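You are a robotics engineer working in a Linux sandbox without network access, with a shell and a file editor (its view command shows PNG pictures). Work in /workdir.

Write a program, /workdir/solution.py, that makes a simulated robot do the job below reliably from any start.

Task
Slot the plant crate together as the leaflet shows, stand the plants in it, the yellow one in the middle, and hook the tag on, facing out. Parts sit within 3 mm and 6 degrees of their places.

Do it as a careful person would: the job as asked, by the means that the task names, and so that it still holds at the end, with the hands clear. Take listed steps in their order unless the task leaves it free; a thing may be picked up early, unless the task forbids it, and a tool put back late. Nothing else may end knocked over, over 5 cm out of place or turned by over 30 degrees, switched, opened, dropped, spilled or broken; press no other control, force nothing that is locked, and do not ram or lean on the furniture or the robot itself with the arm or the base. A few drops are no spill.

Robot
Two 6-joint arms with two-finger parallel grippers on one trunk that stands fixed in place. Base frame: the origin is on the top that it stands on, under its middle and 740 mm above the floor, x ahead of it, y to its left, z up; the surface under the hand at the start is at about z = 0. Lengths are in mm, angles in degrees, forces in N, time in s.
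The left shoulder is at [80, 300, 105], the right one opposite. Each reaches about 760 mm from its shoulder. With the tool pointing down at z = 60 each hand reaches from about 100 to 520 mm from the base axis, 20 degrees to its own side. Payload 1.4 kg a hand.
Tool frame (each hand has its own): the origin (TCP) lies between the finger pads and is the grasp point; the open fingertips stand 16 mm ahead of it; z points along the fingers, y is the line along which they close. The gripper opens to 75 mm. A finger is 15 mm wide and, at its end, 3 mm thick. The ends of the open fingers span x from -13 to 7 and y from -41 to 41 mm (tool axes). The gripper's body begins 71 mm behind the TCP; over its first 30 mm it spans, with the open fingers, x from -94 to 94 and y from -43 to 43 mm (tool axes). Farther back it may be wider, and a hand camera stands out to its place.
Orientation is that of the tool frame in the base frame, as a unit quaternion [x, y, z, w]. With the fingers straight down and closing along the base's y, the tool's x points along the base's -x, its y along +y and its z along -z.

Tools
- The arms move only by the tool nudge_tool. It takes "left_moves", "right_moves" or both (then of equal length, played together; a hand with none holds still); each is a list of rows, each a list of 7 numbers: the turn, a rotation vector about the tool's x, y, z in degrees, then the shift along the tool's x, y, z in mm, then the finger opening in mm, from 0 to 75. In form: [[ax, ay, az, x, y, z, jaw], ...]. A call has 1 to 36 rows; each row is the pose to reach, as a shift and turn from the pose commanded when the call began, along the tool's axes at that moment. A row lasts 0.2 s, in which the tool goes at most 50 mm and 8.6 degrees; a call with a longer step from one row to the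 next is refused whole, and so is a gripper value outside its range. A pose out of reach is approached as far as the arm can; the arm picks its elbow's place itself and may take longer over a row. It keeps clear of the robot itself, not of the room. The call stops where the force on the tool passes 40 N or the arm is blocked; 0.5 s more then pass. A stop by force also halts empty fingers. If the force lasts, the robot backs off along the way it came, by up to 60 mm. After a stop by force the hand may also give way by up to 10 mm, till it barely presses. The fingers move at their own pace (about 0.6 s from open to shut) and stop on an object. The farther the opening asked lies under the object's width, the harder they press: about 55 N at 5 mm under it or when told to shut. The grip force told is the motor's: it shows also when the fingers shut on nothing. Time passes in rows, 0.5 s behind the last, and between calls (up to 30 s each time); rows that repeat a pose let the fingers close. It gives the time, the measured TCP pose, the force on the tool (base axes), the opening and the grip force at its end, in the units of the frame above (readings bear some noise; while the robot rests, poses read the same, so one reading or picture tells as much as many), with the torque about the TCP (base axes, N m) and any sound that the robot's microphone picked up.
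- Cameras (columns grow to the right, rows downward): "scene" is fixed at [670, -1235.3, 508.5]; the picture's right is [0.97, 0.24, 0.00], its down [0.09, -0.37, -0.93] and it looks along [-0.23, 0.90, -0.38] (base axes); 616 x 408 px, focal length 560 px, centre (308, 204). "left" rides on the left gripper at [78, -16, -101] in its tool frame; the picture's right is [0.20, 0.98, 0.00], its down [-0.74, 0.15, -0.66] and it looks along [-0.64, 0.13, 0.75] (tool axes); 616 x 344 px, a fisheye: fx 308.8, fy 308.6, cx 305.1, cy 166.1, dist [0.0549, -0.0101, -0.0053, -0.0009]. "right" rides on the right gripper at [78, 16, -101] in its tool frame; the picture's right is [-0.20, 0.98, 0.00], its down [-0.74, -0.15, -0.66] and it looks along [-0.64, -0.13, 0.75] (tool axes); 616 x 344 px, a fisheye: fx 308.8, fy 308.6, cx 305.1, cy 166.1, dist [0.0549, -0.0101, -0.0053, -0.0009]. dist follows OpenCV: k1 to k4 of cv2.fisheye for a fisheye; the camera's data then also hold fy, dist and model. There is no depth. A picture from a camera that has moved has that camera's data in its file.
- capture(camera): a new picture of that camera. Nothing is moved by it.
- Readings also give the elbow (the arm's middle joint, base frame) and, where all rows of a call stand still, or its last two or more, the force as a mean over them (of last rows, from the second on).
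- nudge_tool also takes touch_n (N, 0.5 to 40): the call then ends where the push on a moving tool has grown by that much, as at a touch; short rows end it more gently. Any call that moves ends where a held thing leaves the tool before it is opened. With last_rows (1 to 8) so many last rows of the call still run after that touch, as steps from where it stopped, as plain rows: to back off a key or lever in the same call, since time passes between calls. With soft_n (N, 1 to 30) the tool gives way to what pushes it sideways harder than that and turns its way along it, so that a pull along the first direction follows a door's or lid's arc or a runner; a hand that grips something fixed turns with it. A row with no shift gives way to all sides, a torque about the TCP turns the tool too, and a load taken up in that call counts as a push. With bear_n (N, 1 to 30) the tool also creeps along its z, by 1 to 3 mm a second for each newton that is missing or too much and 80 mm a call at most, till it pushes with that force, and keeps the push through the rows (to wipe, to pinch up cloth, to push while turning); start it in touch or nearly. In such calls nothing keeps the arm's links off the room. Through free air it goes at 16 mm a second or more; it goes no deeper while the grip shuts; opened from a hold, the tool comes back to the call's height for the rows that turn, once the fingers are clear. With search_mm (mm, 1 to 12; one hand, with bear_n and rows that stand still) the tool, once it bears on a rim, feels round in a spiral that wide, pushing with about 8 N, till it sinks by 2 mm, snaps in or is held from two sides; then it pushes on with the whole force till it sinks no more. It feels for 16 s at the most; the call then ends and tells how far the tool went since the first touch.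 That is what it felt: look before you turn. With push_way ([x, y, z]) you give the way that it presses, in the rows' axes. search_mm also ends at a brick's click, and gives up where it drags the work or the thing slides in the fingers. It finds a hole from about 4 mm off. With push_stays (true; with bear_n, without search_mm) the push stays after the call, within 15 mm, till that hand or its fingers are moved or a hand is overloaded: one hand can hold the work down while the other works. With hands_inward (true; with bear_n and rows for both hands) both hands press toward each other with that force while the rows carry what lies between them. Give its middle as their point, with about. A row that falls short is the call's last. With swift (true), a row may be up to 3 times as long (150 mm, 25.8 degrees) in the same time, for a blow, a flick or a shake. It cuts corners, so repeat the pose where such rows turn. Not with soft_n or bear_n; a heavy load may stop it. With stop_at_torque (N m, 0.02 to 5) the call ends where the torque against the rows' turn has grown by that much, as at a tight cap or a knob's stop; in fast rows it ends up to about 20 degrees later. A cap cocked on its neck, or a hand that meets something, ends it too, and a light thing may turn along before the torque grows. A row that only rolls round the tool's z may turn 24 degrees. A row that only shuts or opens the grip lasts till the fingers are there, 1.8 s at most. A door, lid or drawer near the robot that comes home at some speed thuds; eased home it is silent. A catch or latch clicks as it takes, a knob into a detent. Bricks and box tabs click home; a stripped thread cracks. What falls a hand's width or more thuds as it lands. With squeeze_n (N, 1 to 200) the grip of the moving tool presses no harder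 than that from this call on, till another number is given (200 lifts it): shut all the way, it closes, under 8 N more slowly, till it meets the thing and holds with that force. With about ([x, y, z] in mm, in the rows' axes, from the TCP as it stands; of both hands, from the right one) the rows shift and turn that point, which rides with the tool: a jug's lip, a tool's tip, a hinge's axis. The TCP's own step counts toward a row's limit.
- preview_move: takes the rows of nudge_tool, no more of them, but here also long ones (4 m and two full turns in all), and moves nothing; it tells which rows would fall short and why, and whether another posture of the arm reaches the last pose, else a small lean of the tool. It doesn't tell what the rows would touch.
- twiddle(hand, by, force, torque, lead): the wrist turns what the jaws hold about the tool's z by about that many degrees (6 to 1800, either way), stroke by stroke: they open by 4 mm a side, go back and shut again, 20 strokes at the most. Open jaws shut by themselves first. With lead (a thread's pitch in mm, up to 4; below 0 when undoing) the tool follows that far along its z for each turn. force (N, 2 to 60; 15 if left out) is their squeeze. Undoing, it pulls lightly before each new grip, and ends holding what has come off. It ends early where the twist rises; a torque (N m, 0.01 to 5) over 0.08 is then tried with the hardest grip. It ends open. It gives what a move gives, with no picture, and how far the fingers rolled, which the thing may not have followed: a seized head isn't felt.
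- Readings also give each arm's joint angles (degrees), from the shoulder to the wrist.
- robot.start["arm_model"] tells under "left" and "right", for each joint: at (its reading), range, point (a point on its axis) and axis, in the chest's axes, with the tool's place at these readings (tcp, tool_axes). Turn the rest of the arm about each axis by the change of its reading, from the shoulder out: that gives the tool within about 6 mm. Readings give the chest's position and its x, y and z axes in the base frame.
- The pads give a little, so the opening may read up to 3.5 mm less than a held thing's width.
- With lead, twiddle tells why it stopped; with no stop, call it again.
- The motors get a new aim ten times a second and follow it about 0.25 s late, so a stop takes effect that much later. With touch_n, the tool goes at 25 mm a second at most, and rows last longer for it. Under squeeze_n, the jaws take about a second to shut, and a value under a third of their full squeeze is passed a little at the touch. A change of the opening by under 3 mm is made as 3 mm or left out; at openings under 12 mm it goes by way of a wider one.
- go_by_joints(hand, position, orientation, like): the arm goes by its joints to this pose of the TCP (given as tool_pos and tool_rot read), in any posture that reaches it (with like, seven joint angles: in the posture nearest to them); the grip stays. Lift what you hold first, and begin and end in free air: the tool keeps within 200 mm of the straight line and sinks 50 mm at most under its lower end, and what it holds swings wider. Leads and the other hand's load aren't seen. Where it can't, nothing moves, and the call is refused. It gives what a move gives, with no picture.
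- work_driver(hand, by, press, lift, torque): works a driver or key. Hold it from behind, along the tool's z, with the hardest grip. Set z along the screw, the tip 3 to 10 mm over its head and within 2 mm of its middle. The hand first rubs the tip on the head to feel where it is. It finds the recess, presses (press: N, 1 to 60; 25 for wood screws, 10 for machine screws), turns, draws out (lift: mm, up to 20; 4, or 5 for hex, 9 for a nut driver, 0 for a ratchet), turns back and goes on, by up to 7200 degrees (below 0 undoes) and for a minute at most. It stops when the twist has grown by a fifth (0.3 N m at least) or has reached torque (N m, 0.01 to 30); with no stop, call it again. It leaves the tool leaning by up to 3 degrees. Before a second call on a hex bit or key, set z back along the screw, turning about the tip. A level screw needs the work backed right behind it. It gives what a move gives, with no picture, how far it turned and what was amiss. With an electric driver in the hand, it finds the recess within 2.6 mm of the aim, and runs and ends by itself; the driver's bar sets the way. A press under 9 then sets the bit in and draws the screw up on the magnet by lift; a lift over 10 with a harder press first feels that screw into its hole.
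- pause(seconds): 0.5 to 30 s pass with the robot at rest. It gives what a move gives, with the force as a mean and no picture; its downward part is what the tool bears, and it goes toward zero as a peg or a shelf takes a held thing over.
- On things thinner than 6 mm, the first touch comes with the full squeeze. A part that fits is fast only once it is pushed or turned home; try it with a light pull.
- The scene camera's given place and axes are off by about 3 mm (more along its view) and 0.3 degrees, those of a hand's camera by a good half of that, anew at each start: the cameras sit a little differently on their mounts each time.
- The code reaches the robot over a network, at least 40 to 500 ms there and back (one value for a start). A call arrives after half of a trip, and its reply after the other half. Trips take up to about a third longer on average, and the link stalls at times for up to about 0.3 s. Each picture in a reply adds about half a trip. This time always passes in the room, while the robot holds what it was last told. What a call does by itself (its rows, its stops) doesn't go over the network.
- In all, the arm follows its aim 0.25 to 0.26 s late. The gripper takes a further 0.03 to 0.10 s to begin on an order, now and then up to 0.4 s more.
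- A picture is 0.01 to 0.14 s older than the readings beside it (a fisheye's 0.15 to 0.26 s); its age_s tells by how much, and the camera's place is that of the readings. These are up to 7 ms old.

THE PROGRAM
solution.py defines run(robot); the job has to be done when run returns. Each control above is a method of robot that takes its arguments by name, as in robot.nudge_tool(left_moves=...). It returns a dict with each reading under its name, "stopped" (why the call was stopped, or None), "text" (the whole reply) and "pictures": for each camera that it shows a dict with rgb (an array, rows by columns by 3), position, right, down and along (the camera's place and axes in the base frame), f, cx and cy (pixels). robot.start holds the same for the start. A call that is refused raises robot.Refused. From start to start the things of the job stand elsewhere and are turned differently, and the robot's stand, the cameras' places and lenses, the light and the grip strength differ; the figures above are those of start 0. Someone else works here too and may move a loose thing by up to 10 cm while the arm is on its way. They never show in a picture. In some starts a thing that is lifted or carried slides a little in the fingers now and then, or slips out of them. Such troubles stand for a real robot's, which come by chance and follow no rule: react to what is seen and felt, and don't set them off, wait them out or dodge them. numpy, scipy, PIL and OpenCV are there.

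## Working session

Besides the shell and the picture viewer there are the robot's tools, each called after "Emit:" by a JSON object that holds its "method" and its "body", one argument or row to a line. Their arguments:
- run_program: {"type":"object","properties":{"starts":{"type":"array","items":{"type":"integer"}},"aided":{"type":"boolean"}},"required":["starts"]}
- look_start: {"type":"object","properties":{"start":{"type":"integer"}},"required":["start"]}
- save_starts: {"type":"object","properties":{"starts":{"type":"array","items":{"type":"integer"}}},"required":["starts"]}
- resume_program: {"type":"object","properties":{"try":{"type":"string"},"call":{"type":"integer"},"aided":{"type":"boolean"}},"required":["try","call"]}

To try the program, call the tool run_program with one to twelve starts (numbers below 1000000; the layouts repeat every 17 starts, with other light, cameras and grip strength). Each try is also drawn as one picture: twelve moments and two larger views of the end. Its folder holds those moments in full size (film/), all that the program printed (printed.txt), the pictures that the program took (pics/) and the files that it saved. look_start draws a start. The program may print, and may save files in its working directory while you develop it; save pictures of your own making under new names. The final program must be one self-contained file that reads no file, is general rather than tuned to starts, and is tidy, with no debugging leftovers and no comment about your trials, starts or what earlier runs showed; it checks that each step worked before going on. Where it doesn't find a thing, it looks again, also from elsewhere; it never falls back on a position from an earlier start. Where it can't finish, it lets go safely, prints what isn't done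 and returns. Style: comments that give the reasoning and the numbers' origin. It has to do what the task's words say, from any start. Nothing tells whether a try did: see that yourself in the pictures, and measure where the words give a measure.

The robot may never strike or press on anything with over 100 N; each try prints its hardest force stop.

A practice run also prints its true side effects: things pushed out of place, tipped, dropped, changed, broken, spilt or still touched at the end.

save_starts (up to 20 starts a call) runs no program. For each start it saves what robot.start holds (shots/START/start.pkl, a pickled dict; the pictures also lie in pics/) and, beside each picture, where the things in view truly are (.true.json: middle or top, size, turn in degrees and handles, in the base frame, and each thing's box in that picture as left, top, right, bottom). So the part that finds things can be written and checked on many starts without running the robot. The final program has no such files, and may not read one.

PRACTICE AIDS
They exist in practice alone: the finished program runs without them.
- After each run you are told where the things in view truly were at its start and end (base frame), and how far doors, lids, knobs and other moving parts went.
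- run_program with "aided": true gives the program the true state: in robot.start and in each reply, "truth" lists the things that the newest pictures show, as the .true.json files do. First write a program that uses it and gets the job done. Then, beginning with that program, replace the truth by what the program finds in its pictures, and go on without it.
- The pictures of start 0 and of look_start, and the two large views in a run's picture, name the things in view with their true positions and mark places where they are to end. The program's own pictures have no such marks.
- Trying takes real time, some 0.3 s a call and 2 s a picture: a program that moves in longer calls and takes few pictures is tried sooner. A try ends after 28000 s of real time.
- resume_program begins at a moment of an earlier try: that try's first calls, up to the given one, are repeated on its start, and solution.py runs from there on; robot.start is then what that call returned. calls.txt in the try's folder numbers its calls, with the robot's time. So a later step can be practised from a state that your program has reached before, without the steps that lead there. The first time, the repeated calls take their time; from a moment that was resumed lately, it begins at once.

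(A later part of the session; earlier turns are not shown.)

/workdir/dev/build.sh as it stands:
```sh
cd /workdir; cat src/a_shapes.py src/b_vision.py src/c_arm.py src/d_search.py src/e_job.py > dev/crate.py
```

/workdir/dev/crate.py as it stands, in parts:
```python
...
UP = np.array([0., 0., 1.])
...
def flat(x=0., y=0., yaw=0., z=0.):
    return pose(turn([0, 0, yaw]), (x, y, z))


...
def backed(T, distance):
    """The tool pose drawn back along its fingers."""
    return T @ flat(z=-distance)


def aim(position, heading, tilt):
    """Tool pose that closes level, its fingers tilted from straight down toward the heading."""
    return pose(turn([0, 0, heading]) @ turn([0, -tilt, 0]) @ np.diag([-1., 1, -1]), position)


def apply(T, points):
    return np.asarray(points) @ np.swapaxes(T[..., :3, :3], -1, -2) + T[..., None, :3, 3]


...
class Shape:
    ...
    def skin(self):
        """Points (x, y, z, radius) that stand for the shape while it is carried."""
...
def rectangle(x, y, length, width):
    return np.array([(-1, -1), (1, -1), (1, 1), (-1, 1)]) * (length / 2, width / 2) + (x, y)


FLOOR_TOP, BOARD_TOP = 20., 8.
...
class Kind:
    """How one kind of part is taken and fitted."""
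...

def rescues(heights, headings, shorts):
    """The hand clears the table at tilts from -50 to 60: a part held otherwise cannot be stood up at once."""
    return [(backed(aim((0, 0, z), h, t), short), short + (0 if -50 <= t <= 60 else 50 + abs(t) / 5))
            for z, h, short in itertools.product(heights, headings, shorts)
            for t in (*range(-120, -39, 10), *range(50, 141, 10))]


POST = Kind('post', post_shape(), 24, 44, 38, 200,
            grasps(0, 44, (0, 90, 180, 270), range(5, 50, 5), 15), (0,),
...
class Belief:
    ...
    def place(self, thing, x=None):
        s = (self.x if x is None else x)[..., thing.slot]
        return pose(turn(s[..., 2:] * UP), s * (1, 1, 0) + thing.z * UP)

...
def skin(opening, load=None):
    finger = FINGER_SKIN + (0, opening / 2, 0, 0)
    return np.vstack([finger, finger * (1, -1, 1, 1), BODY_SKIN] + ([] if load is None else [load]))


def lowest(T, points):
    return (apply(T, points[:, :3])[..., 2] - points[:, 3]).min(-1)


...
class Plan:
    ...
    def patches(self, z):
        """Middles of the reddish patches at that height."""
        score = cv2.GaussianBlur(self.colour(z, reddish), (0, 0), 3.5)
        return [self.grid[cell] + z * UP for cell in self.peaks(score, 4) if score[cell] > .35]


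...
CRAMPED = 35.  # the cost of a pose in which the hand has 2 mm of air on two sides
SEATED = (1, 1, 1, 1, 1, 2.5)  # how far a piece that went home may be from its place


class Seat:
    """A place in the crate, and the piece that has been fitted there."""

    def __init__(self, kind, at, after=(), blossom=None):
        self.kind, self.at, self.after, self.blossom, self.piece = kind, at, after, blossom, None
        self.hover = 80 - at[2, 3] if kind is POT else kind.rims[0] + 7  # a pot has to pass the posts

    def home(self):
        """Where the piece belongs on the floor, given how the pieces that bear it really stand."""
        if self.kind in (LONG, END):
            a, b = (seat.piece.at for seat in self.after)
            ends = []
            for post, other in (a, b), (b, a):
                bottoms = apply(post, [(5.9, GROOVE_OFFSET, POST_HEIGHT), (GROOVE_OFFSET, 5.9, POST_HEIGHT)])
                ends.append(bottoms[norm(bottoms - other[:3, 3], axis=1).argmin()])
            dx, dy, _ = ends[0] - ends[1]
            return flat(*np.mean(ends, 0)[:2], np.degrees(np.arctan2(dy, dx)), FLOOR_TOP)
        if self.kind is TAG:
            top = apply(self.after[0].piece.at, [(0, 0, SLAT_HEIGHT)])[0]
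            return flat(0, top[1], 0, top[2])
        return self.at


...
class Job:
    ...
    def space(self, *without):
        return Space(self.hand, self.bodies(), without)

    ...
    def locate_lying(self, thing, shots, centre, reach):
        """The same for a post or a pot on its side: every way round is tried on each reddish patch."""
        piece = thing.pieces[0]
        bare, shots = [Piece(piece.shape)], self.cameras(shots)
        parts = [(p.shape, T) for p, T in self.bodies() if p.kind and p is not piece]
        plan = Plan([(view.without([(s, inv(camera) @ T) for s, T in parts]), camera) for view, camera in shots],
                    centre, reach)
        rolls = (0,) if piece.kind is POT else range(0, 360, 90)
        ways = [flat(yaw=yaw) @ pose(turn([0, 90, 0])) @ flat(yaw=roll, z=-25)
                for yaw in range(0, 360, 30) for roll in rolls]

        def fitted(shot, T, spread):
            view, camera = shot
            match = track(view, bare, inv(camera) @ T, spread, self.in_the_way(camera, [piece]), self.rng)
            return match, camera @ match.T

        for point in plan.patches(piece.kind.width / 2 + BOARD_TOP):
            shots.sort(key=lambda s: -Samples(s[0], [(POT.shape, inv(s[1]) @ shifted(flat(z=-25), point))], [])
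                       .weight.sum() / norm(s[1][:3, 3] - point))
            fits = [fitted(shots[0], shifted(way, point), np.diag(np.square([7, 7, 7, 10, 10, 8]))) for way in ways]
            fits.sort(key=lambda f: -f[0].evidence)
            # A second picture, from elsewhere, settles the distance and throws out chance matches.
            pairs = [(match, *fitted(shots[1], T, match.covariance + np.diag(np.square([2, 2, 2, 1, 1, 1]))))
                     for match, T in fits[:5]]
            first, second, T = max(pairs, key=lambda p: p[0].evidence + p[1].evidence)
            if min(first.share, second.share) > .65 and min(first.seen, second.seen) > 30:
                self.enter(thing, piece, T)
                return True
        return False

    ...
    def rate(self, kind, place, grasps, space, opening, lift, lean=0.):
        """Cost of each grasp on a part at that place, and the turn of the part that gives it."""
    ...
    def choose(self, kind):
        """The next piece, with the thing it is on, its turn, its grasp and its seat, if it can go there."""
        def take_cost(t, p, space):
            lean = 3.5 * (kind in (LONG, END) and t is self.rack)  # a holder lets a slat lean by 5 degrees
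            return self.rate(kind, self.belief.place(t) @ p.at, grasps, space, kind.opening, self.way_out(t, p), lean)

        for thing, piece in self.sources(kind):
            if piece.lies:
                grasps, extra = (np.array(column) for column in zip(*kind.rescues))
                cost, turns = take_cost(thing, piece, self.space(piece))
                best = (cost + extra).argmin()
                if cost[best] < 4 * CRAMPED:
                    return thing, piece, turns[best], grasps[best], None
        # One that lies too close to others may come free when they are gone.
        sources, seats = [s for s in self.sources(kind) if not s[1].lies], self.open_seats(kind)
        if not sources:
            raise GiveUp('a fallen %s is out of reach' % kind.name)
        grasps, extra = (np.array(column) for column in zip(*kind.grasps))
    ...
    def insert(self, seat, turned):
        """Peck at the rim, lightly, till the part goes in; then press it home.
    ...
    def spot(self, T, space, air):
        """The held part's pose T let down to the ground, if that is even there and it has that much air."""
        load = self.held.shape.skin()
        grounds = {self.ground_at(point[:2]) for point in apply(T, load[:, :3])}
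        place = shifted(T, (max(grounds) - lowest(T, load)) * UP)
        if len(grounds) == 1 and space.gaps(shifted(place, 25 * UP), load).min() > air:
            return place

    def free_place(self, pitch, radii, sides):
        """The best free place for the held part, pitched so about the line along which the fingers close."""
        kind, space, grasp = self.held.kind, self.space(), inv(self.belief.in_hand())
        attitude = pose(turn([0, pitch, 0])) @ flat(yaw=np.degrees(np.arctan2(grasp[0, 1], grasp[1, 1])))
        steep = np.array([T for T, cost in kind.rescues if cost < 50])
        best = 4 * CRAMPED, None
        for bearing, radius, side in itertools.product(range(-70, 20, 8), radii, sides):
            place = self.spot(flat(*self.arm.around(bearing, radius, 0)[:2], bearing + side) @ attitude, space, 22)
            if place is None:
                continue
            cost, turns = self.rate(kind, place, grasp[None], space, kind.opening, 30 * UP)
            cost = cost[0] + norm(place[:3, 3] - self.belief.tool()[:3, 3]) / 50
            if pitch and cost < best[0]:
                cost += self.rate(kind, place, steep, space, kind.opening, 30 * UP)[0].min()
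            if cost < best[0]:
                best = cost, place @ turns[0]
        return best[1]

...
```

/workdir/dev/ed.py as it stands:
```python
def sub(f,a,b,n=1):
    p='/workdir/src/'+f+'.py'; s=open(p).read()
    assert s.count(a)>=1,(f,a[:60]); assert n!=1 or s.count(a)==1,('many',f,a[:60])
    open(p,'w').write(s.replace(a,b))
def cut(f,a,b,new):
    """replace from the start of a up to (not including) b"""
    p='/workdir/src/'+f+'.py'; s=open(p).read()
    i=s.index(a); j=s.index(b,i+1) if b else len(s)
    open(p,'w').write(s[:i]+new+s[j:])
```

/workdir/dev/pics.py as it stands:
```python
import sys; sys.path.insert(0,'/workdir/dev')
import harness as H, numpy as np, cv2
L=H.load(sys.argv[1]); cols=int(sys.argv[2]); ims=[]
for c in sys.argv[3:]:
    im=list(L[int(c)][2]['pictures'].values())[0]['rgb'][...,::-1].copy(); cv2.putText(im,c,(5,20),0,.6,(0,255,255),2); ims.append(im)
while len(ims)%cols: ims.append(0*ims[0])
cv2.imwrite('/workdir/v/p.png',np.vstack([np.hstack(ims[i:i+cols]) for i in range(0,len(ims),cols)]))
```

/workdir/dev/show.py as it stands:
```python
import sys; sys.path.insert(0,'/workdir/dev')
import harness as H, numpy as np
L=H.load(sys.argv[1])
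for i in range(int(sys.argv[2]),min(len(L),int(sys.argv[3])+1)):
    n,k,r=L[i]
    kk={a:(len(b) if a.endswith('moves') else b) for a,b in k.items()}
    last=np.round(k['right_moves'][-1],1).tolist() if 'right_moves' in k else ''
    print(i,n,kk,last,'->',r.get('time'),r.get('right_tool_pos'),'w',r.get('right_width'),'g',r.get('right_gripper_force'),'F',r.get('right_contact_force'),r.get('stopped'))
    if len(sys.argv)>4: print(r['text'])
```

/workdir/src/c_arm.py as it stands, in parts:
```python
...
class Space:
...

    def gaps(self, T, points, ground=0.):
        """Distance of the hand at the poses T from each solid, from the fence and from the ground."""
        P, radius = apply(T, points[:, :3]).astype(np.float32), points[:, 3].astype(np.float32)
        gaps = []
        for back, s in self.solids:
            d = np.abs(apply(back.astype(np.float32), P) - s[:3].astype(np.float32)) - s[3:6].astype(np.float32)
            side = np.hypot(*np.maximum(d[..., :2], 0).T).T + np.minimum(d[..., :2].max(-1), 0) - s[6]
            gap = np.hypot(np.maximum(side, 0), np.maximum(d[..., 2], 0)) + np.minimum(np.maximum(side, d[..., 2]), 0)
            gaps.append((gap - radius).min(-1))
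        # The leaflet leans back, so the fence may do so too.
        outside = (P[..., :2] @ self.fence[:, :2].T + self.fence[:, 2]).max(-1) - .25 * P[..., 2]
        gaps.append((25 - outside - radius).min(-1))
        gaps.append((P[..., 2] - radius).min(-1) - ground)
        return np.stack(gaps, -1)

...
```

Emit:
{"method": "resume_program", "body": {
  "try": "028_start46",
  "call": 38
}}

```text
start 46: the program ran to its end; ended at 513 s after 158 calls; force stops 0; side effects: crate post4 on the floor; picture: runs/031_start46/film.png
truly, at the start (base frame, mm): crate floor middle [384.0, -322.0, 10.0], turned -62.0 degrees; grooved corner post middle [81.0, -77.0, 44.0], turned -51.0 degrees; grooved corner post middle [114.0, -118.0, 44.0], turned 39.0 degrees; grooved corner post middle [146.0, -158.0, 44.0], turned 39.0 degrees; grooved corner post middle [179.0, -199.0, 44.0], turned -51.0 degrees; long slat middle [310.0, 6.0, 33.0], turned -51.0 degrees; long slat middle [263.0, -32.0, 33.0], turned -51.0 degrees; end slat middle [164.0, -36.0, 33.0], turned -51.0 degrees; end slat middle [237.0, -127.0, 33.0], turned -51.0 degrees; pink dwarf dianthus middle [608.0, -453.0, 54.0], turned 52.0 degrees; yellow dwarf dianthus middle [714.0, -511.0, 54.0], turned 122.0 degrees; pink dwarf dianthus middle [709.0, -405.0, 54.0], turned -168.0 degrees; chalk tag middle [599.0, -560.0, 34.0], turned -38.0 degrees; crate timber board middle [216.0, -69.0, 10.0], turned -51.0 degrees; plant crate leaflet middle [584.0, -16.0, 133.0], turned -44.0 degrees; crate plant board middle [661.0, -482.0, 24.0], turned -38.0 degrees
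truly, at the end (base frame, mm): crate floor middle [384.0, -322.0, 10.0], turned -62.0 degrees; grooved corner post middle [81.0, -77.0, 44.0], turned -51.0 degrees; grooved corner post middle [114.0, -118.0, 44.0], turned 39.0 degrees; grooved corner post middle [146.0, -158.0, 44.0], turned 39.0 degrees; long slat middle [310.0, 6.0, 33.0], turned -51.0 degrees; long slat middle [263.0, -32.0, 33.0], turned -51.0 degrees; end slat middle [164.0, -36.0, 33.0], turned -51.0 degrees; end slat middle [237.0, -127.0, 33.0], turned -51.0 degrees; pink dwarf dianthus middle [608.0, -453.0, 54.0], turned 52.0 degrees; yellow dwarf dianthus middle [714.0, -511.0, 54.0], turned 122.0 degrees; pink dwarf dianthus middle [709.0, -405.0, 54.0], turned -168.0 degrees; chalk tag middle [599.0, -560.0, 34.0], turned -38.0 degrees; plant crate leaflet middle [584.0, -16.0, 133.0], turned -44.0 degrees; crate timber board middle [216.0, -69.0, 10.0], turned -51.0 degrees; crate plant board middle [661.0, -482.0, 24.0], turned -38.0 degrees
Trying again: a part has slipped
Trying again: the loose part is not where it was
Trying again: the loose part is not where it was
Stopped: the loose part cannot be found
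```

```bash
cd /workdir && cut -c1-170 runs/031_start46/detail.txt | head -40; python dev/show.py 031_start46 8 16 | cut -c1-220; python dev/pics.py 031_start46 2 10 14 18 20
```

```text
[0] TAKE post timber board [  78. -110.] heading 0 tilt 5 t 0 cpu 1
[2]   see timber board n333 0.97 d2 [223.5 -71.6 -51.1] off [ 0.1 -0.6  0.4 -2.   1.9  2.1] 
[5]   see timber board n313 0.96 d1 [223.6 -72.  -51.2] off [ 0.1 -0.7  0.4 -2.   2.   2. ] 
[10]   held n56 0.90 d0 [ 0.1  0.   0.3 -0.1 -0.1  0.1] mount [-0.2 -0.3  0.2] w 23.2 
[10]  miss [-0.2  0.2 -0.5  0.2 -0.1 -0.2] w 23.2
[10] slip at 65
[10] INJECTED slip
[11] SAY Trying again: a part has slipped
[14]   see timber board n791 0.95 d0 [223.2 -71.4 -51.2] off [ 0.1 -0.9  0.5 -2.   1.8  2.1] 
[14]   refit post n100 0.15 d6 [  78. -110.   20.    0.    0.    0.] FAIL False
[14] SAY Trying again: the loose part is not where it was
[14] FIND loose part
[16]   see loose part n99 0.24 d10 [ 199.5 -193.     0. ] off [ 0.1 -0.9  0.5 -2.   1.8  2.1] FAIL False
[22]   see loose part n114 0.80 d0 [ 186.2 -255.2    0. ] off [ 0.1 -0.8  0.2 -2.   1.7  2.2] 
[22] TAKE post loose part [0. 0.] heading 53 tilt 120 t 107.3 cpu 65
[24]   see loose part n77 0.89 d1 [ 185.2 -255.3    0.3] off [ 0.1 -0.8  0.2 -2.   1.8  2.2] 
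[27]   see loose part n47 0.90 d1 [ 186.  -254.5    0.4] off [ 0.  -0.3  0.2 -2.4  1.7  2. ] 
[32]   held n41 0.89 d1 [ 0.2 -0.1  1.2  0.1  0.3 -0.1] mount [-0.1 -0.6  0.1] w 23.2 
[32]  miss [ 0.   0.4 -1.4 -0.2 -0.1 -0.2] w 23.2
[32] STAGE
[35]   held n41 0.89 d0 [ 0.1 -0.1  1.3  0.1  0.4 -0.1] mount [-0.1 -0.6  0. ] w 23.2 
[35]   see plant board n161 0.95 d1 [ 671.2 -486.3  -38.3] off [ 0.1 -0.5  0.1 -2.6  1.3  1.9] 
[42]   see loose part n127 0.96 d0 [ 249.  -449.1    0.6] off [ 0.1 -0.3  0.2 -2.5  1.2  2.1] 
[42] TAKE post loose part [0. 0.] heading -128 tilt 60 t 164.7 cpu 81
[44]   see loose part n79 0.85 d1 [ 247.4 -449.1    0.9] off [ 0.1 -0.4  0.5 -2.7  1.1  2. ] 
[47]   see loose part n46 0.90 d0 [ 247.5 -449.1    0.8] off [ 0.2 -0.3  0.3 -2.7  1.1  2.1] 
[52]   held n32 0.86 d0 [-0.3 -0.   1.3  0.   0.4 -0. ] mount [-0.1 -0.8  0.2] w 23.2 
[52]  miss [ 0.7  0.  -1.5  0.2 -0.3 -0.2] w 23.2
[52] STAGE
[55]   held n32 0.86 d0 [-0.3 -0.1  1.3  0.1  0.4 -0.1] mount [-0.1 -0.8  0.1] w 23.2 
[55]   see plant board n0 0.00 d0 [ 670.8 -486.4  -38.4] off [ 0.2 -0.3  0.3 -2.7  1.1  2.1] FAIL None
[62]   see loose part n128 0.96 d0 [ 227.8 -473.5    0.6] off [ 0.1 -0.3  0.5 -2.6  1.3  2.3] 
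[62] TAKE post loose part [0. 0.] heading -136 tilt 60 t 212.3 cpu 93
[64]   see loose part n79 0.85 d1 [ 226.9 -473.1    0.6] off [ 0.1 -0.4  0.6 -2.9  1.1  2.1] 
[67]   see loose part n53 0.91 d1 [ 227.  -472.9    0.4] off [ 0.1 -0.2  0.4 -2.9  1.1  2. ] 
[72]   held n31 0.83 d0 [ 0.2 -0.1  2.4  0.   0.4 -0. ] mount [-0.  -0.8  0.1] w 23.2 
[72]  miss [ 0.1 -0.1 -2.3  0.2 -0.2 -0. ] w 23.2
[72] STAGE
[75]   held n31 0.86 d0 [ 0.1 -0.1  2.5  0.1  0.4 -0.1] mount [-0.  -0.8  0.1] w 23.2 
[75]   see plant board n0 0.00 d0 [ 670.4 -487.   -38.5] off [ 0.1 -0.3  0.4 -2.9  1.1  2. ] FAIL None
8 nudge_tool {'right_moves': 3} [-0.0, -0.0, -0.0, 0.0, 0.0, 0.0, 0.0] -> 52.7 [177.4, -201.4, 66.1] w 23.2 g 53.9 F [-0.1, 0.3, 0.5] None
9 nudge_tool {'right_moves': 5} [-0.0, -0.0, 0.0, -1.1, -0.8, -25.0, 0.0] -> 54.4 [176.8, -201.9, 87.8] w 23.2 g 53.9 F [-0.3, -0.2, -2.0] None
10 capture {'camera': 'right'}  -> None None w None g None F None None
11 nudge_tool {'right_moves': 5} [-20.1, -1.0, 1.1, -2.1, -1.2, -56.6, 0.0] -> 57.2 [177.8, -200.7, 145.6] w 0.0 g 38.5 F [0.4, -0.2, -0.9] the held thing left the tool
12 nudge_tool {'right_moves': 3} [0.0, 0.0, -0.0, 0.0, 0.0, -0.0, 0.0] -> 58.6 [177.8, -200.7, 145.6] w 0.0 g 38.2 F [0.1, 0.1, -0.9] None
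13 nudge_tool {'right_moves': 14} [7.8, 16.3, -88.5, -4.7, -37.8, 1.8, 75.0] -> 62.1 [153.8, -227.6, 133.5] w 74.5 g 0.0 F [0.0, -1.3, -1.7] None
14 capture {'camera': 'right'}  -> None None w None g None F None None
15 nudge_tool {'right_moves': 2} [0.2, 0.0, 0.1, -15.9, -1.8, 0.8, 75.0] -> 65.4 [165.1, -219.8, 132.9] w 74.5 g 0.0 F [-1.4, -0.3, -1.3] None
16 capture {'camera': 'right'}  -> None None w None g None F None None
```

View /workdir/v/p.png

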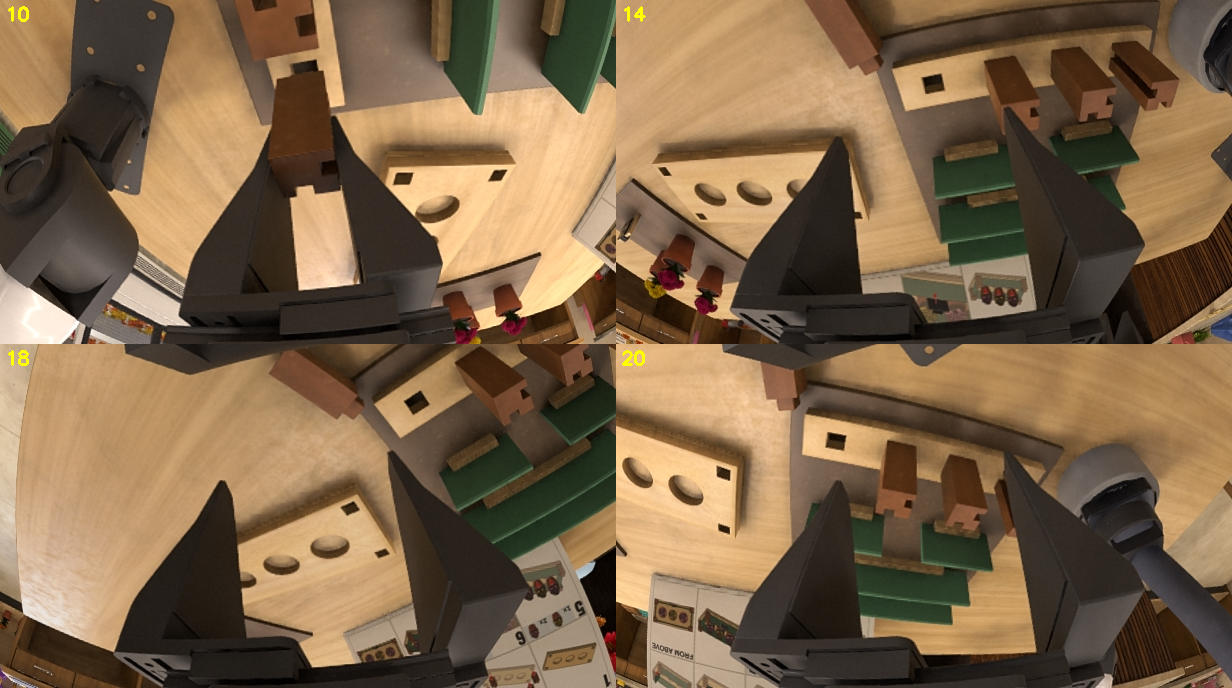

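```bash
cd /workdir && grep -E "TAKE|STAGE|SAY|FIND|see loose" runs/031_start46/detail.txt | cut -c1-110 | sed -n 14,60p; for f in runs/02[1-8]*/detail.txt; do grep -A8 STAGE $f | grep -m1 "see.* plant n" | cut -c1-70; done | head -30
```

```text
[47]   see loose part n46 0.90 d0 [ 247.5 -449.1    0.8] off [ 0.2 -0.3  0.3 -2.7  1.1  2.1] 
[52] STAGE
[62]   see loose part n128 0.96 d0 [ 227.8 -473.5    0.6] off [ 0.1 -0.3  0.5 -2.6  1.3  2.3] 
[62] TAKE post loose part [0. 0.] heading -136 tilt 60 t 212.3 cpu 93
[64]   see loose part n79 0.85 d1 [ 226.9 -473.1    0.6] off [ 0.1 -0.4  0.6 -2.9  1.1  2.1] 
[67]   see loose part n53 0.91 d1 [ 227.  -472.9    0.4] off [ 0.1 -0.2  0.4 -2.9  1.1  2. ] 
[72] STAGE
[82]   see loose part n131 0.96 d0 [ 202.2 -494.8    0.5] off [ 0.1 -0.2  0.4 -2.6  1.3  2.2] 
[82] TAKE post loose part [0. 0.] heading -144 tilt 60 t 258.7 cpu 104
[84]   see loose part n79 0.86 d1 [ 201.2 -494.3    0.6] off [ 0.1 -0.3  0.6 -2.8  1.2  2.1] 
[87]   see loose part n48 0.91 d1 [ 201.2 -494.2    0.4] off [ 0.1 -0.1  0.4 -2.8  1.2  2. ] 
[92] STAGE
[102]   see loose part n128 0.96 d0 [ 173.1 -512.4    0.9] off [ 0.1 -0.1  0.3 -2.6  1.3  2.4] 
[102] TAKE post loose part [0. 0.] heading -152 tilt 60 t 306.0 cpu 116
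[104]   see loose part n79 0.86 d1 [ 172.1 -511.8    1. ] off [ 0.1 -0.2  0.6 -2.8  1.2  2.2] 
[107]   see loose part n46 0.90 d1 [ 172.2 -511.7    0.8] off [ 0.1  0.1  0.3 -2.8  1.1  2.2] 
[112] STAGE
[122]   see loose part n126 0.11 d15 [ 141.8 -526.6    0. ] off [ 0.1  0.1  0.4 -2.8  1.1  2.2] FAIL False
[122] SAY Trying again: the loose part is not where it was
[122] FIND loose part
[124]   see loose part n129 0.01 d0 [ 141.8 -526.6    0. ] off [ 0.1  0.1  0.4 -2.8  1.1  2.2] FAIL False
[157] SAY Stopped: the loose part cannot be found
[336]   see pink plant n84 0.93 d0 [ 363.  -439.5  -25. ] off [ 0.6  0
[324]   see pink plant n98 0.92 d0 [ 347.  -465.5  -30. ] off [-0.1 -0
[341]   see pink plant n100 0.95 d0 [ 375.  -413.2  -19.9] off [ 0.1  
[335]   see pink plant n88 0.95 d1 [ 333.4 -490.8  -35. ] off [-0.  -0
[325]   see pink plant n98 0.90 d1 [ 363.5 -438.5  -24.9] off [0.  0.2
[362]   see pink plant n88 0.87 d0 [ 390.5 -329.2   -5. ] off [ 0.6 -0
[336]   see pink plant n102 0.90 d0 [ 349.7 -465.1  -30. ] off [ 0.1 -
[339]   see pink plant n88 0.95 d1 [ 380.7 -385.8  -15.1] off [-0.4 -0
[352]   see pink plant n91 0.93 d1 [ 379.7 -381.     0. ] off [ 0.  -0
[351]   see pink plant n98 0.89 d0 [ 347.6 -467.5   -0. ] off [-0.1 -0
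[340]   see pink plant n98 0.88 d1 [ 371.3 -424.1    0. ] off [-0.1  0
[371]   see pink plant n93 0.90 d0 [ 382.2 -380.5    0. ] off [ 0.2 -0
```

View /workdir/runs/031_start46/film.png

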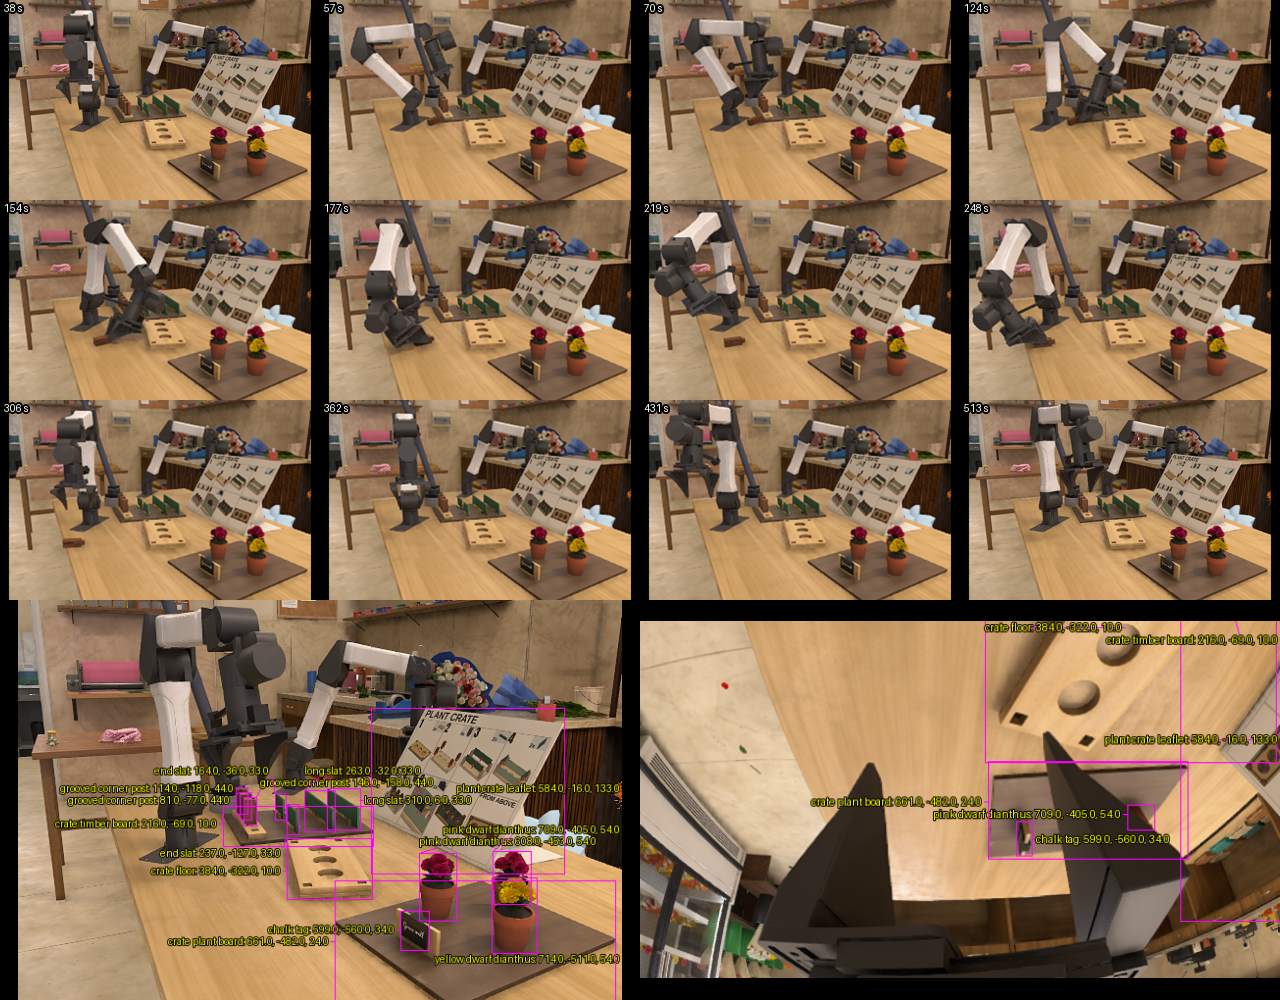

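```bash
cd /workdir && python - <<'E'
import sys; sys.path.insert(0,'dev')
from ed import *
cut('a_shapes','def rescues(heights','POST = Kind(','''def rescues(heights, headings, shorts):
    """On a part that lies, the fingers have to stop short of its middle or they meet the table."""
    return [(backed(aim((0, 0, z), h, t), short), short) for z, h, short in itertools.product(heights, headings, shorts)
            for t in (*range(-120, -39, 10), *range(50, 141, 10))]


''')
sub('e_job','''class Seat:
''','''def rescue_grasps(kind):
    """Grasps on a lying part, and their costs: one that would end in the table as the part is stood up costs a detour."""
    grasps, extra = (np.array(column) for column in zip(*kind.rescues))
    sunk = kind.foot + 8 - lowest(grasps, skin(kind.width))
    return grasps, extra + np.where(sunk > 0, DETOUR + sunk / 5, 0)


class Seat:
''')
sub('e_job','''SEATED = (''','''DETOUR = 50.  # that of setting a part down once more
SEATED = (''')
sub('e_job','''                grasps, extra = (np.array(column) for column in zip(*kind.rescues))
''','''                grasps, extra = rescue_grasps(kind)
''')
cut('e_job','''        steep = np.array([T for T, cost in kind.rescues''','''            place = self.spot(flat(*self.arm.around''','''        # The table is only sure to be there between the arm's base and the kit.
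        right = min(map(self.arm.bearing, apply(self.belief.place(self.tray), rectangle(0, 0, 240, 300) @ np.eye(2, 3))))
        best = 4 * CRAMPED, None
        for bearing, radius, side in itertools.product(np.arange(right - 8, 20, 8), radii, sides):
''')
sub('e_job','''                cost += self.rate(kind, place, steep, space, kind.opening, 30 * UP)[0].min()
''','''                again, extra = rescue_grasps(kind)
                cost += self.rate(kind, place, again[extra < DETOUR], space, kind.opening, 30 * UP)[0].min()
''')
E
sh dev/build.sh; python - <<'E'
import sys; sys.path.insert(0,'/workdir/dev')
import crate as C, numpy as np
for k in C.POST,C.POT:
    g,e=C.rescue_grasps(k); print(k.name,sorted({(int(T[2,3]),int(round(np.degrees(np.arctan2(np.hypot(*T[:2,2]),-T[2,2]))*np.sign(T[2,0])))) for T in g[e<50]}))
E
```

```text
post [(19, -50), (20, 40), (21, -50), (22, 40), (35, -50), (35, 50), (36, 40), (37, -50), (37, 50), (38, 40), (48, -60), (48, 60), (49, -60), (49, -50), (49, 50), (49, 60), (50, 40), (51, -50), (51, 50), (52, 40)]
plant [(46, -50), (46, 50), (47, 40), (50, -50), (50, 50), (51, 40)]
```

Emit:
{"method": "resume_program", "body": {
  "try": "028_start46",
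  "call": 38
}}

```text
start 46: the program ran to its end; ended at 368 s after 136 calls; force stops 0; side effects: none; picture: runs/032_start46/film.png
truly, at the start (base frame, mm): crate floor middle [384.0, -322.0, 10.0], turned -62.0 degrees; grooved corner post middle [81.0, -77.0, 44.0], turned -51.0 degrees; grooved corner post middle [114.0, -118.0, 44.0], turned 39.0 degrees; grooved corner post middle [146.0, -158.0, 44.0], turned 39.0 degrees; grooved corner post middle [179.0, -199.0, 44.0], turned -51.0 degrees; long slat middle [310.0, 6.0, 33.0], turned -51.0 degrees; long slat middle [263.0, -32.0, 33.0], turned -51.0 degrees; end slat middle [164.0, -36.0, 33.0], turned -51.0 degrees; end slat middle [237.0, -127.0, 33.0], turned -51.0 degrees; pink dwarf dianthus middle [608.0, -453.0, 54.0], turned 52.0 degrees; yellow dwarf dianthus middle [714.0, -511.0, 54.0], turned 122.0 degrees; pink dwarf dianthus middle [709.0, -405.0, 54.0], turned -168.0 degrees; chalk tag middle [599.0, -560.0, 34.0], turned -38.0 degrees; crate timber board middle [216.0, -69.0, 10.0], turned -51.0 degrees; plant crate leaflet middle [584.0, -16.0, 133.0], turned -44.0 degrees; crate plant board middle [661.0, -482.0, 24.0], turned -38.0 degrees
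truly, at the end (base frame, mm): crate floor middle [384.0, -322.0, 10.0], turned -61.0 degrees; grooved corner post middle [370.0, -202.0, 44.0], turned -151.0 degrees; grooved corner post middle [398.0, -441.0, 44.0], turned 29.0 degrees; grooved corner post middle [291.0, -245.0, 44.0], turned -61.0 degrees; grooved corner post middle [123.0, -249.0, 12.0], turned 6.0 degrees; long slat middle [310.0, 6.0, 33.0], turned -51.0 degrees; long slat middle [263.0, -32.0, 33.0], turned -51.0 degrees; end slat middle [164.0, -36.0, 33.0], turned -51.0 degrees; end slat middle [237.0, -127.0, 33.0], turned -51.0 degrees; pink dwarf dianthus middle [608.0, -453.0, 54.0], turned 52.0 degrees; yellow dwarf dianthus middle [714.0, -511.0, 54.0], turned 122.0 degrees; pink dwarf dianthus middle [709.0, -405.0, 54.0], turned -168.0 degrees; chalk tag middle [599.0, -560.0, 34.0], turned -38.0 degrees; plant crate leaflet middle [584.0, -16.0, 133.0], turned -44.0 degrees; crate timber board middle [216.0, -69.0, 10.0], turned -51.0 degrees; crate plant board middle [661.0, -482.0, 24.0], turned -38.0 degrees
Trying again: a part has slipped
Trying again: the loose part is not where it was
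Trying again: the loose part is not where it was
Stopped: a fallen post is out of reach
```

```bash
cd /workdir && sed -n '36,42p;58,62p' runs/031_start46/calls.txt | cut -c1-120; wc -l runs/031_start46/calls.txt; grep -E "TAKE|STAGE|SAY|FIND|see loose" runs/032_start46/detail.txt | cut -c1-110
```

```text
36 36.3 s capture
37 38.0 s nudge_tool
38 38.2 s capture
39 41.7 s nudge_tool
40 41.9 s capture
41 43.4 s nudge_tool
42 47.9 s nudge_tool
58 74.4 s capture
59 107.3 s nudge_tool
60 107.5 s capture
61 117.4 s nudge_tool
62 117.6 s capture
196 runs/031_start46/calls.txt
[0] TAKE post timber board [  78. -110.] heading 0 tilt 5 t 0 cpu 1
[11] SAY Trying again: a part has slipped
[14] SAY Trying again: the loose part is not where it was
[14] FIND loose part
[16]   see loose part n106 0.34 d10 [ 199.3 -193.     0. ] off [ 0.1 -0.8  0.5 -2.1  1.9  2.1] FAIL False
[40]   see loose part n271 0.54 d6 [508.6  68.5   0. ] off [ 0.1 -0.8  0.5 -2.1  1.9  2.1] FAIL False
[40] SAY Trying again: the loose part is not where it was
[40] FIND loose part
[42]   see loose part n187 0.67 d3 [513.6  62.4   3.5] off [ 0.4 -1.7  0.2 -2.3  1.2  2.8] 
[46]   see loose part n186 0.64 d6 [512.8  63.7   3.5] off [ 0.3 -1.6  0.2 -2.3  1.2  2.8] 
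[46] TAKE post timber board [  26. -110.] heading 180 tilt 15 t 192.8 cpu 394
[77]   see loose part n106 0.72 d8 [504.2  66.7   4.8] off [ 0.1 -1.2  0.8 -2.5  2.6  3. ] 
[77] TAKE post timber board [ -78.3 -110. ] heading -180 tilt 15 t 252.4 cpu 404
[106]   see loose part n91 0.66 d0 [500.7  68.8   4.9] off [-0.1 -1.   0.9 -2.3  2.2  2.2] 
[106] TAKE post timber board [ -26.3 -110.2] heading 90 tilt 15 t 305.6 cpu 411
[135]   see loose part n152 0.66 d3 [501.8  68.5   5.1] off [-0.1 -0.7  0.3 -2.2  0.7  2. ] 
[135] SAY Stopped: a fallen post is out of reach
```

```bash
cd /workdir && python - <<'E'
import sys; sys.path.insert(0,'dev')
from ed import *
sub('e_job','''        for point in plan.patches(piece.kind.width / 2 + BOARD_TOP):
''','''        for point in filter(self.space(piece).fences_in, plan.patches(piece.kind.width / 2 + BOARD_TOP)):
''')
sub('e_job','min(first.share, second.share) > .65','min(first.share, second.share) > .72')
sub('c_arm','''    def gaps(self, T''','''    def beyond(self, points):
        return (points[..., :2] @ self.fence[:, :2].T + self.fence[:, 2]).max(-1)

    def fences_in(self, point):
        return self.beyond(point) < 25

    def gaps(self, T''')
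sub('c_arm','''        outside = (P[..., :2] @ self.fence[:, :2].T + self.fence[:, 2]).max(-1) - .25 * P[..., 2]
        gaps.append((25 - outside - radius).min(-1))
''','''        gaps.append((25 - self.beyond(P) + .25 * P[..., 2] - radius).min(-1))
''')
E
sh dev/build.sh; echo '{"try":"031_start46","call":22,"parts":1}' > dev/inject.json
```

```text
(no output)
```

Emit:
{"method": "resume_program", "body": {
  "try": "031_start46",
  "call": 60
}}

```text
start 46: the program ran to its end; ended at 257 s after 70 calls; force stops 0; side effects: none; picture: runs/033_start46/film.png
truly, at the start (base frame, mm): crate floor middle [384.0, -322.0, 10.0], turned -62.0 degrees; grooved corner post middle [81.0, -77.0, 44.0], turned -51.0 degrees; grooved corner post middle [114.0, -118.0, 44.0], turned 39.0 degrees; grooved corner post middle [146.0, -158.0, 44.0], turned 39.0 degrees; grooved corner post middle [179.0, -199.0, 44.0], turned -51.0 degrees; long slat middle [310.0, 6.0, 33.0], turned -51.0 degrees; long slat middle [263.0, -32.0, 33.0], turned -51.0 degrees; end slat middle [164.0, -36.0, 33.0], turned -51.0 degrees; end slat middle [237.0, -127.0, 33.0], turned -51.0 degrees; pink dwarf dianthus middle [608.0, -453.0, 54.0], turned 52.0 degrees; yellow dwarf dianthus middle [714.0, -511.0, 54.0], turned 122.0 degrees; pink dwarf dianthus middle [709.0, -405.0, 54.0], turned -168.0 degrees; chalk tag middle [599.0, -560.0, 34.0], turned -38.0 degrees; crate timber board middle [216.0, -69.0, 10.0], turned -51.0 degrees; plant crate leaflet middle [584.0, -16.0, 133.0], turned -44.0 degrees; crate plant board middle [661.0, -482.0, 24.0], turned -38.0 degrees
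truly, at the end (base frame, mm): crate floor middle [384.0, -322.0, 10.0], turned -62.0 degrees; grooved corner post middle [81.0, -77.0, 44.0], turned -51.0 degrees; grooved corner post middle [114.0, -118.0, 44.0], turned 39.0 degrees; grooved corner post middle [370.0, -202.0, 44.0], turned -152.0 degrees; grooved corner post middle [307.0, -510.0, 35.0], turned -40.0 degrees; long slat middle [310.0, 6.0, 33.0], turned -51.0 degrees; long slat middle [263.0, -32.0, 33.0], turned -51.0 degrees; end slat middle [164.0, -36.0, 33.0], turned -51.0 degrees; end slat middle [237.0, -127.0, 33.0], turned -51.0 degrees; pink dwarf dianthus middle [608.0, -453.0, 54.0], turned 52.0 degrees; yellow dwarf dianthus middle [714.0, -511.0, 54.0], turned 122.0 degrees; pink dwarf dianthus middle [709.0, -405.0, 54.0], turned -168.0 degrees; chalk tag middle [599.0, -560.0, 34.0], turned -38.0 degrees; plant crate leaflet middle [584.0, -16.0, 133.0], turned -44.0 degrees; crate timber board middle [216.0, -69.0, 10.0], turned -51.0 degrees; crate plant board middle [661.0, -482.0, 24.0], turned -38.0 degrees
parts done
```

```bash
cd /workdir && grep -E "TAKE|STAGE|SAY|FIND|see loose" runs/033_start46/detail.txt | cut -c1-110; tail -1 runs/033_start46/calls.txt; echo '{"try":"033_start46","call":"end","parts":3}' > dev/inject.json
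```

```text
[2]   see loose part n113 0.76 d0 [ 186. -255.    0.] off [ 0.1 -0.8  0.2 -2.   1.6  2.1] 
[2] TAKE post loose part [0. 0.] heading 53 tilt 120 t 108.9 cpu 8
[4]   see loose part n77 0.85 d0 [ 185.5 -255.2    0.2] off [ 0.1 -0.7  0.1 -2.   1.7  2.2] 
[7]   see loose part n47 0.90 d1 [ 186.3 -254.4    0.3] off [ 0.1 -0.2  0.1 -2.4  1.7  2. ] 
[12] STAGE
[22]   see loose part n127 0.96 d0 [ 278.3 -398.6    0.4] off [ 0.1 -0.3  0.1 -2.4  1.2  2.1] 
[22] TAKE post loose part [0. 0.] heading -114 tilt 60 t 159.1 cpu 18
[24]   see loose part n84 0.94 d1 [ 277.1 -398.    -0.1] off [ 0.2 -0.1  0.1 -2.2  1.3  2.7] 
[27]   see loose part n47 0.90 d0 [ 277.2 -398.2    0.5] off [ 0.2 -0.2  0.1 -2.3  1.3  2.7] 
[32] STAGE
[42]   see loose part n127 0.96 d1 [ 317.3 -511.6   -0.4] off [ 0.1  0.1 -0.2 -2.1  0.7  2.6] 
[42] TAKE post timber board [  26.  -109.9] heading 180 tilt 15 t 201.9 cpu 23
[69] SAY parts done
130 256.9 s nudge_tool
```

Emit:
{"method": "resume_program", "body": {
  "try": "033_start46",
  "call": 130
}}

```text
start 46: the program ran to its end; ended at 1024 s after 299 calls; force stops 0; side effects: none; picture: runs/034_start46/film.png
truly, at the start (base frame, mm): crate floor middle [384.0, -322.0, 10.0], turned -62.0 degrees; grooved corner post middle [81.0, -77.0, 44.0], turned -51.0 degrees; grooved corner post middle [114.0, -118.0, 44.0], turned 39.0 degrees; grooved corner post middle [146.0, -158.0, 44.0], turned 39.0 degrees; grooved corner post middle [179.0, -199.0, 44.0], turned -51.0 degrees; long slat middle [310.0, 6.0, 33.0], turned -51.0 degrees; long slat middle [263.0, -32.0, 33.0], turned -51.0 degrees; end slat middle [164.0, -36.0, 33.0], turned -51.0 degrees; end slat middle [237.0, -127.0, 33.0], turned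 -51.0 degrees; pink dwarf dianthus middle [608.0, -453.0, 54.0], turned 52.0 degrees; yellow dwarf dianthus middle [714.0, -511.0, 54.0], turned 122.0 degrees; pink dwarf dianthus middle [709.0, -405.0, 54.0], turned -168.0 degrees; chalk tag middle [599.0, -560.0, 34.0], turned -38.0 degrees; crate timber board middle [216.0, -69.0, 10.0], turned -51.0 degrees; plant crate leaflet middle [584.0, -16.0, 133.0], turned -44.0 degrees; crate plant board middle [661.0, -482.0, 24.0], turned -38.0 degrees
truly, at the end (base frame, mm): crate floor middle [384.0, -322.0, 10.0], turned -62.0 degrees; grooved corner post middle [477.0, -399.0, 44.0], turned 118.0 degrees; grooved corner post middle [291.0, -245.0, 44.0], turned -62.0 degrees; grooved corner post middle [388.0, -230.0, 32.0], turned -150.0 degrees; grooved corner post middle [358.0, -487.0, 35.0], turned -32.0 degrees; long slat middle [310.0, 6.0, 33.0], turned -51.0 degrees; long slat middle [263.0, -32.0, 33.0], turned -51.0 degrees; end slat middle [164.0, -36.0, 33.0], turned -51.0 degrees; end slat middle [237.0, -127.0, 33.0], turned -51.0 degrees; pink dwarf dianthus middle [608.0, -453.0, 54.0], turned 52.0 degrees; yellow dwarf dianthus middle [714.0, -511.0, 54.0], turned 122.0 degrees; pink dwarf dianthus middle [709.0, -405.0, 54.0], turned -168.0 degrees; chalk tag middle [599.0, -560.0, 34.0], turned -38.0 degrees; plant crate leaflet middle [584.0, -16.0, 133.0], turned -44.0 degrees; crate timber board middle [216.0, -69.0, 10.0], turned -51.0 degrees; crate plant board middle [661.0, -482.0, 24.0], turned -38.0 degrees
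Trying again: the crate floor is not where it was
Trying again: the crate floor is not where it was
Trying again: the crate floor is not where it was
Trying again: the crate floor is not where it was
Trying again: the crate floor is not where it was
Trying again: the crate floor is not where it was
Trying again: the crate floor is not where it was
Trying again: the crate floor is not where it was
Trying again: the crate floor is not where it was
Trying again: the crate floor is not where it was
Trying again: the crate floor is not where it was
Trying again: the crate floor is not where it was
Trying again: the crate floor is not where it was
Trying again: the crate floor is not where it was
Trying again: the crate floor is not where it was
Trying again: the crate floor is not where it was
Trying again: the crate floor is not where it was
Trying again: the crate floor is not where it was
Trying again: the crate floor is not where it was
Trying again: the crate floor is not where it was
Trying again: the crate floor is not where it was
Trying again: the crate floor is not where it was
Trying again: the crate floor is not where it was
Trying again: the crate floor is not where it was
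Trying again: the crate floor is not where it was
Stopped: too many attempts at one part
```

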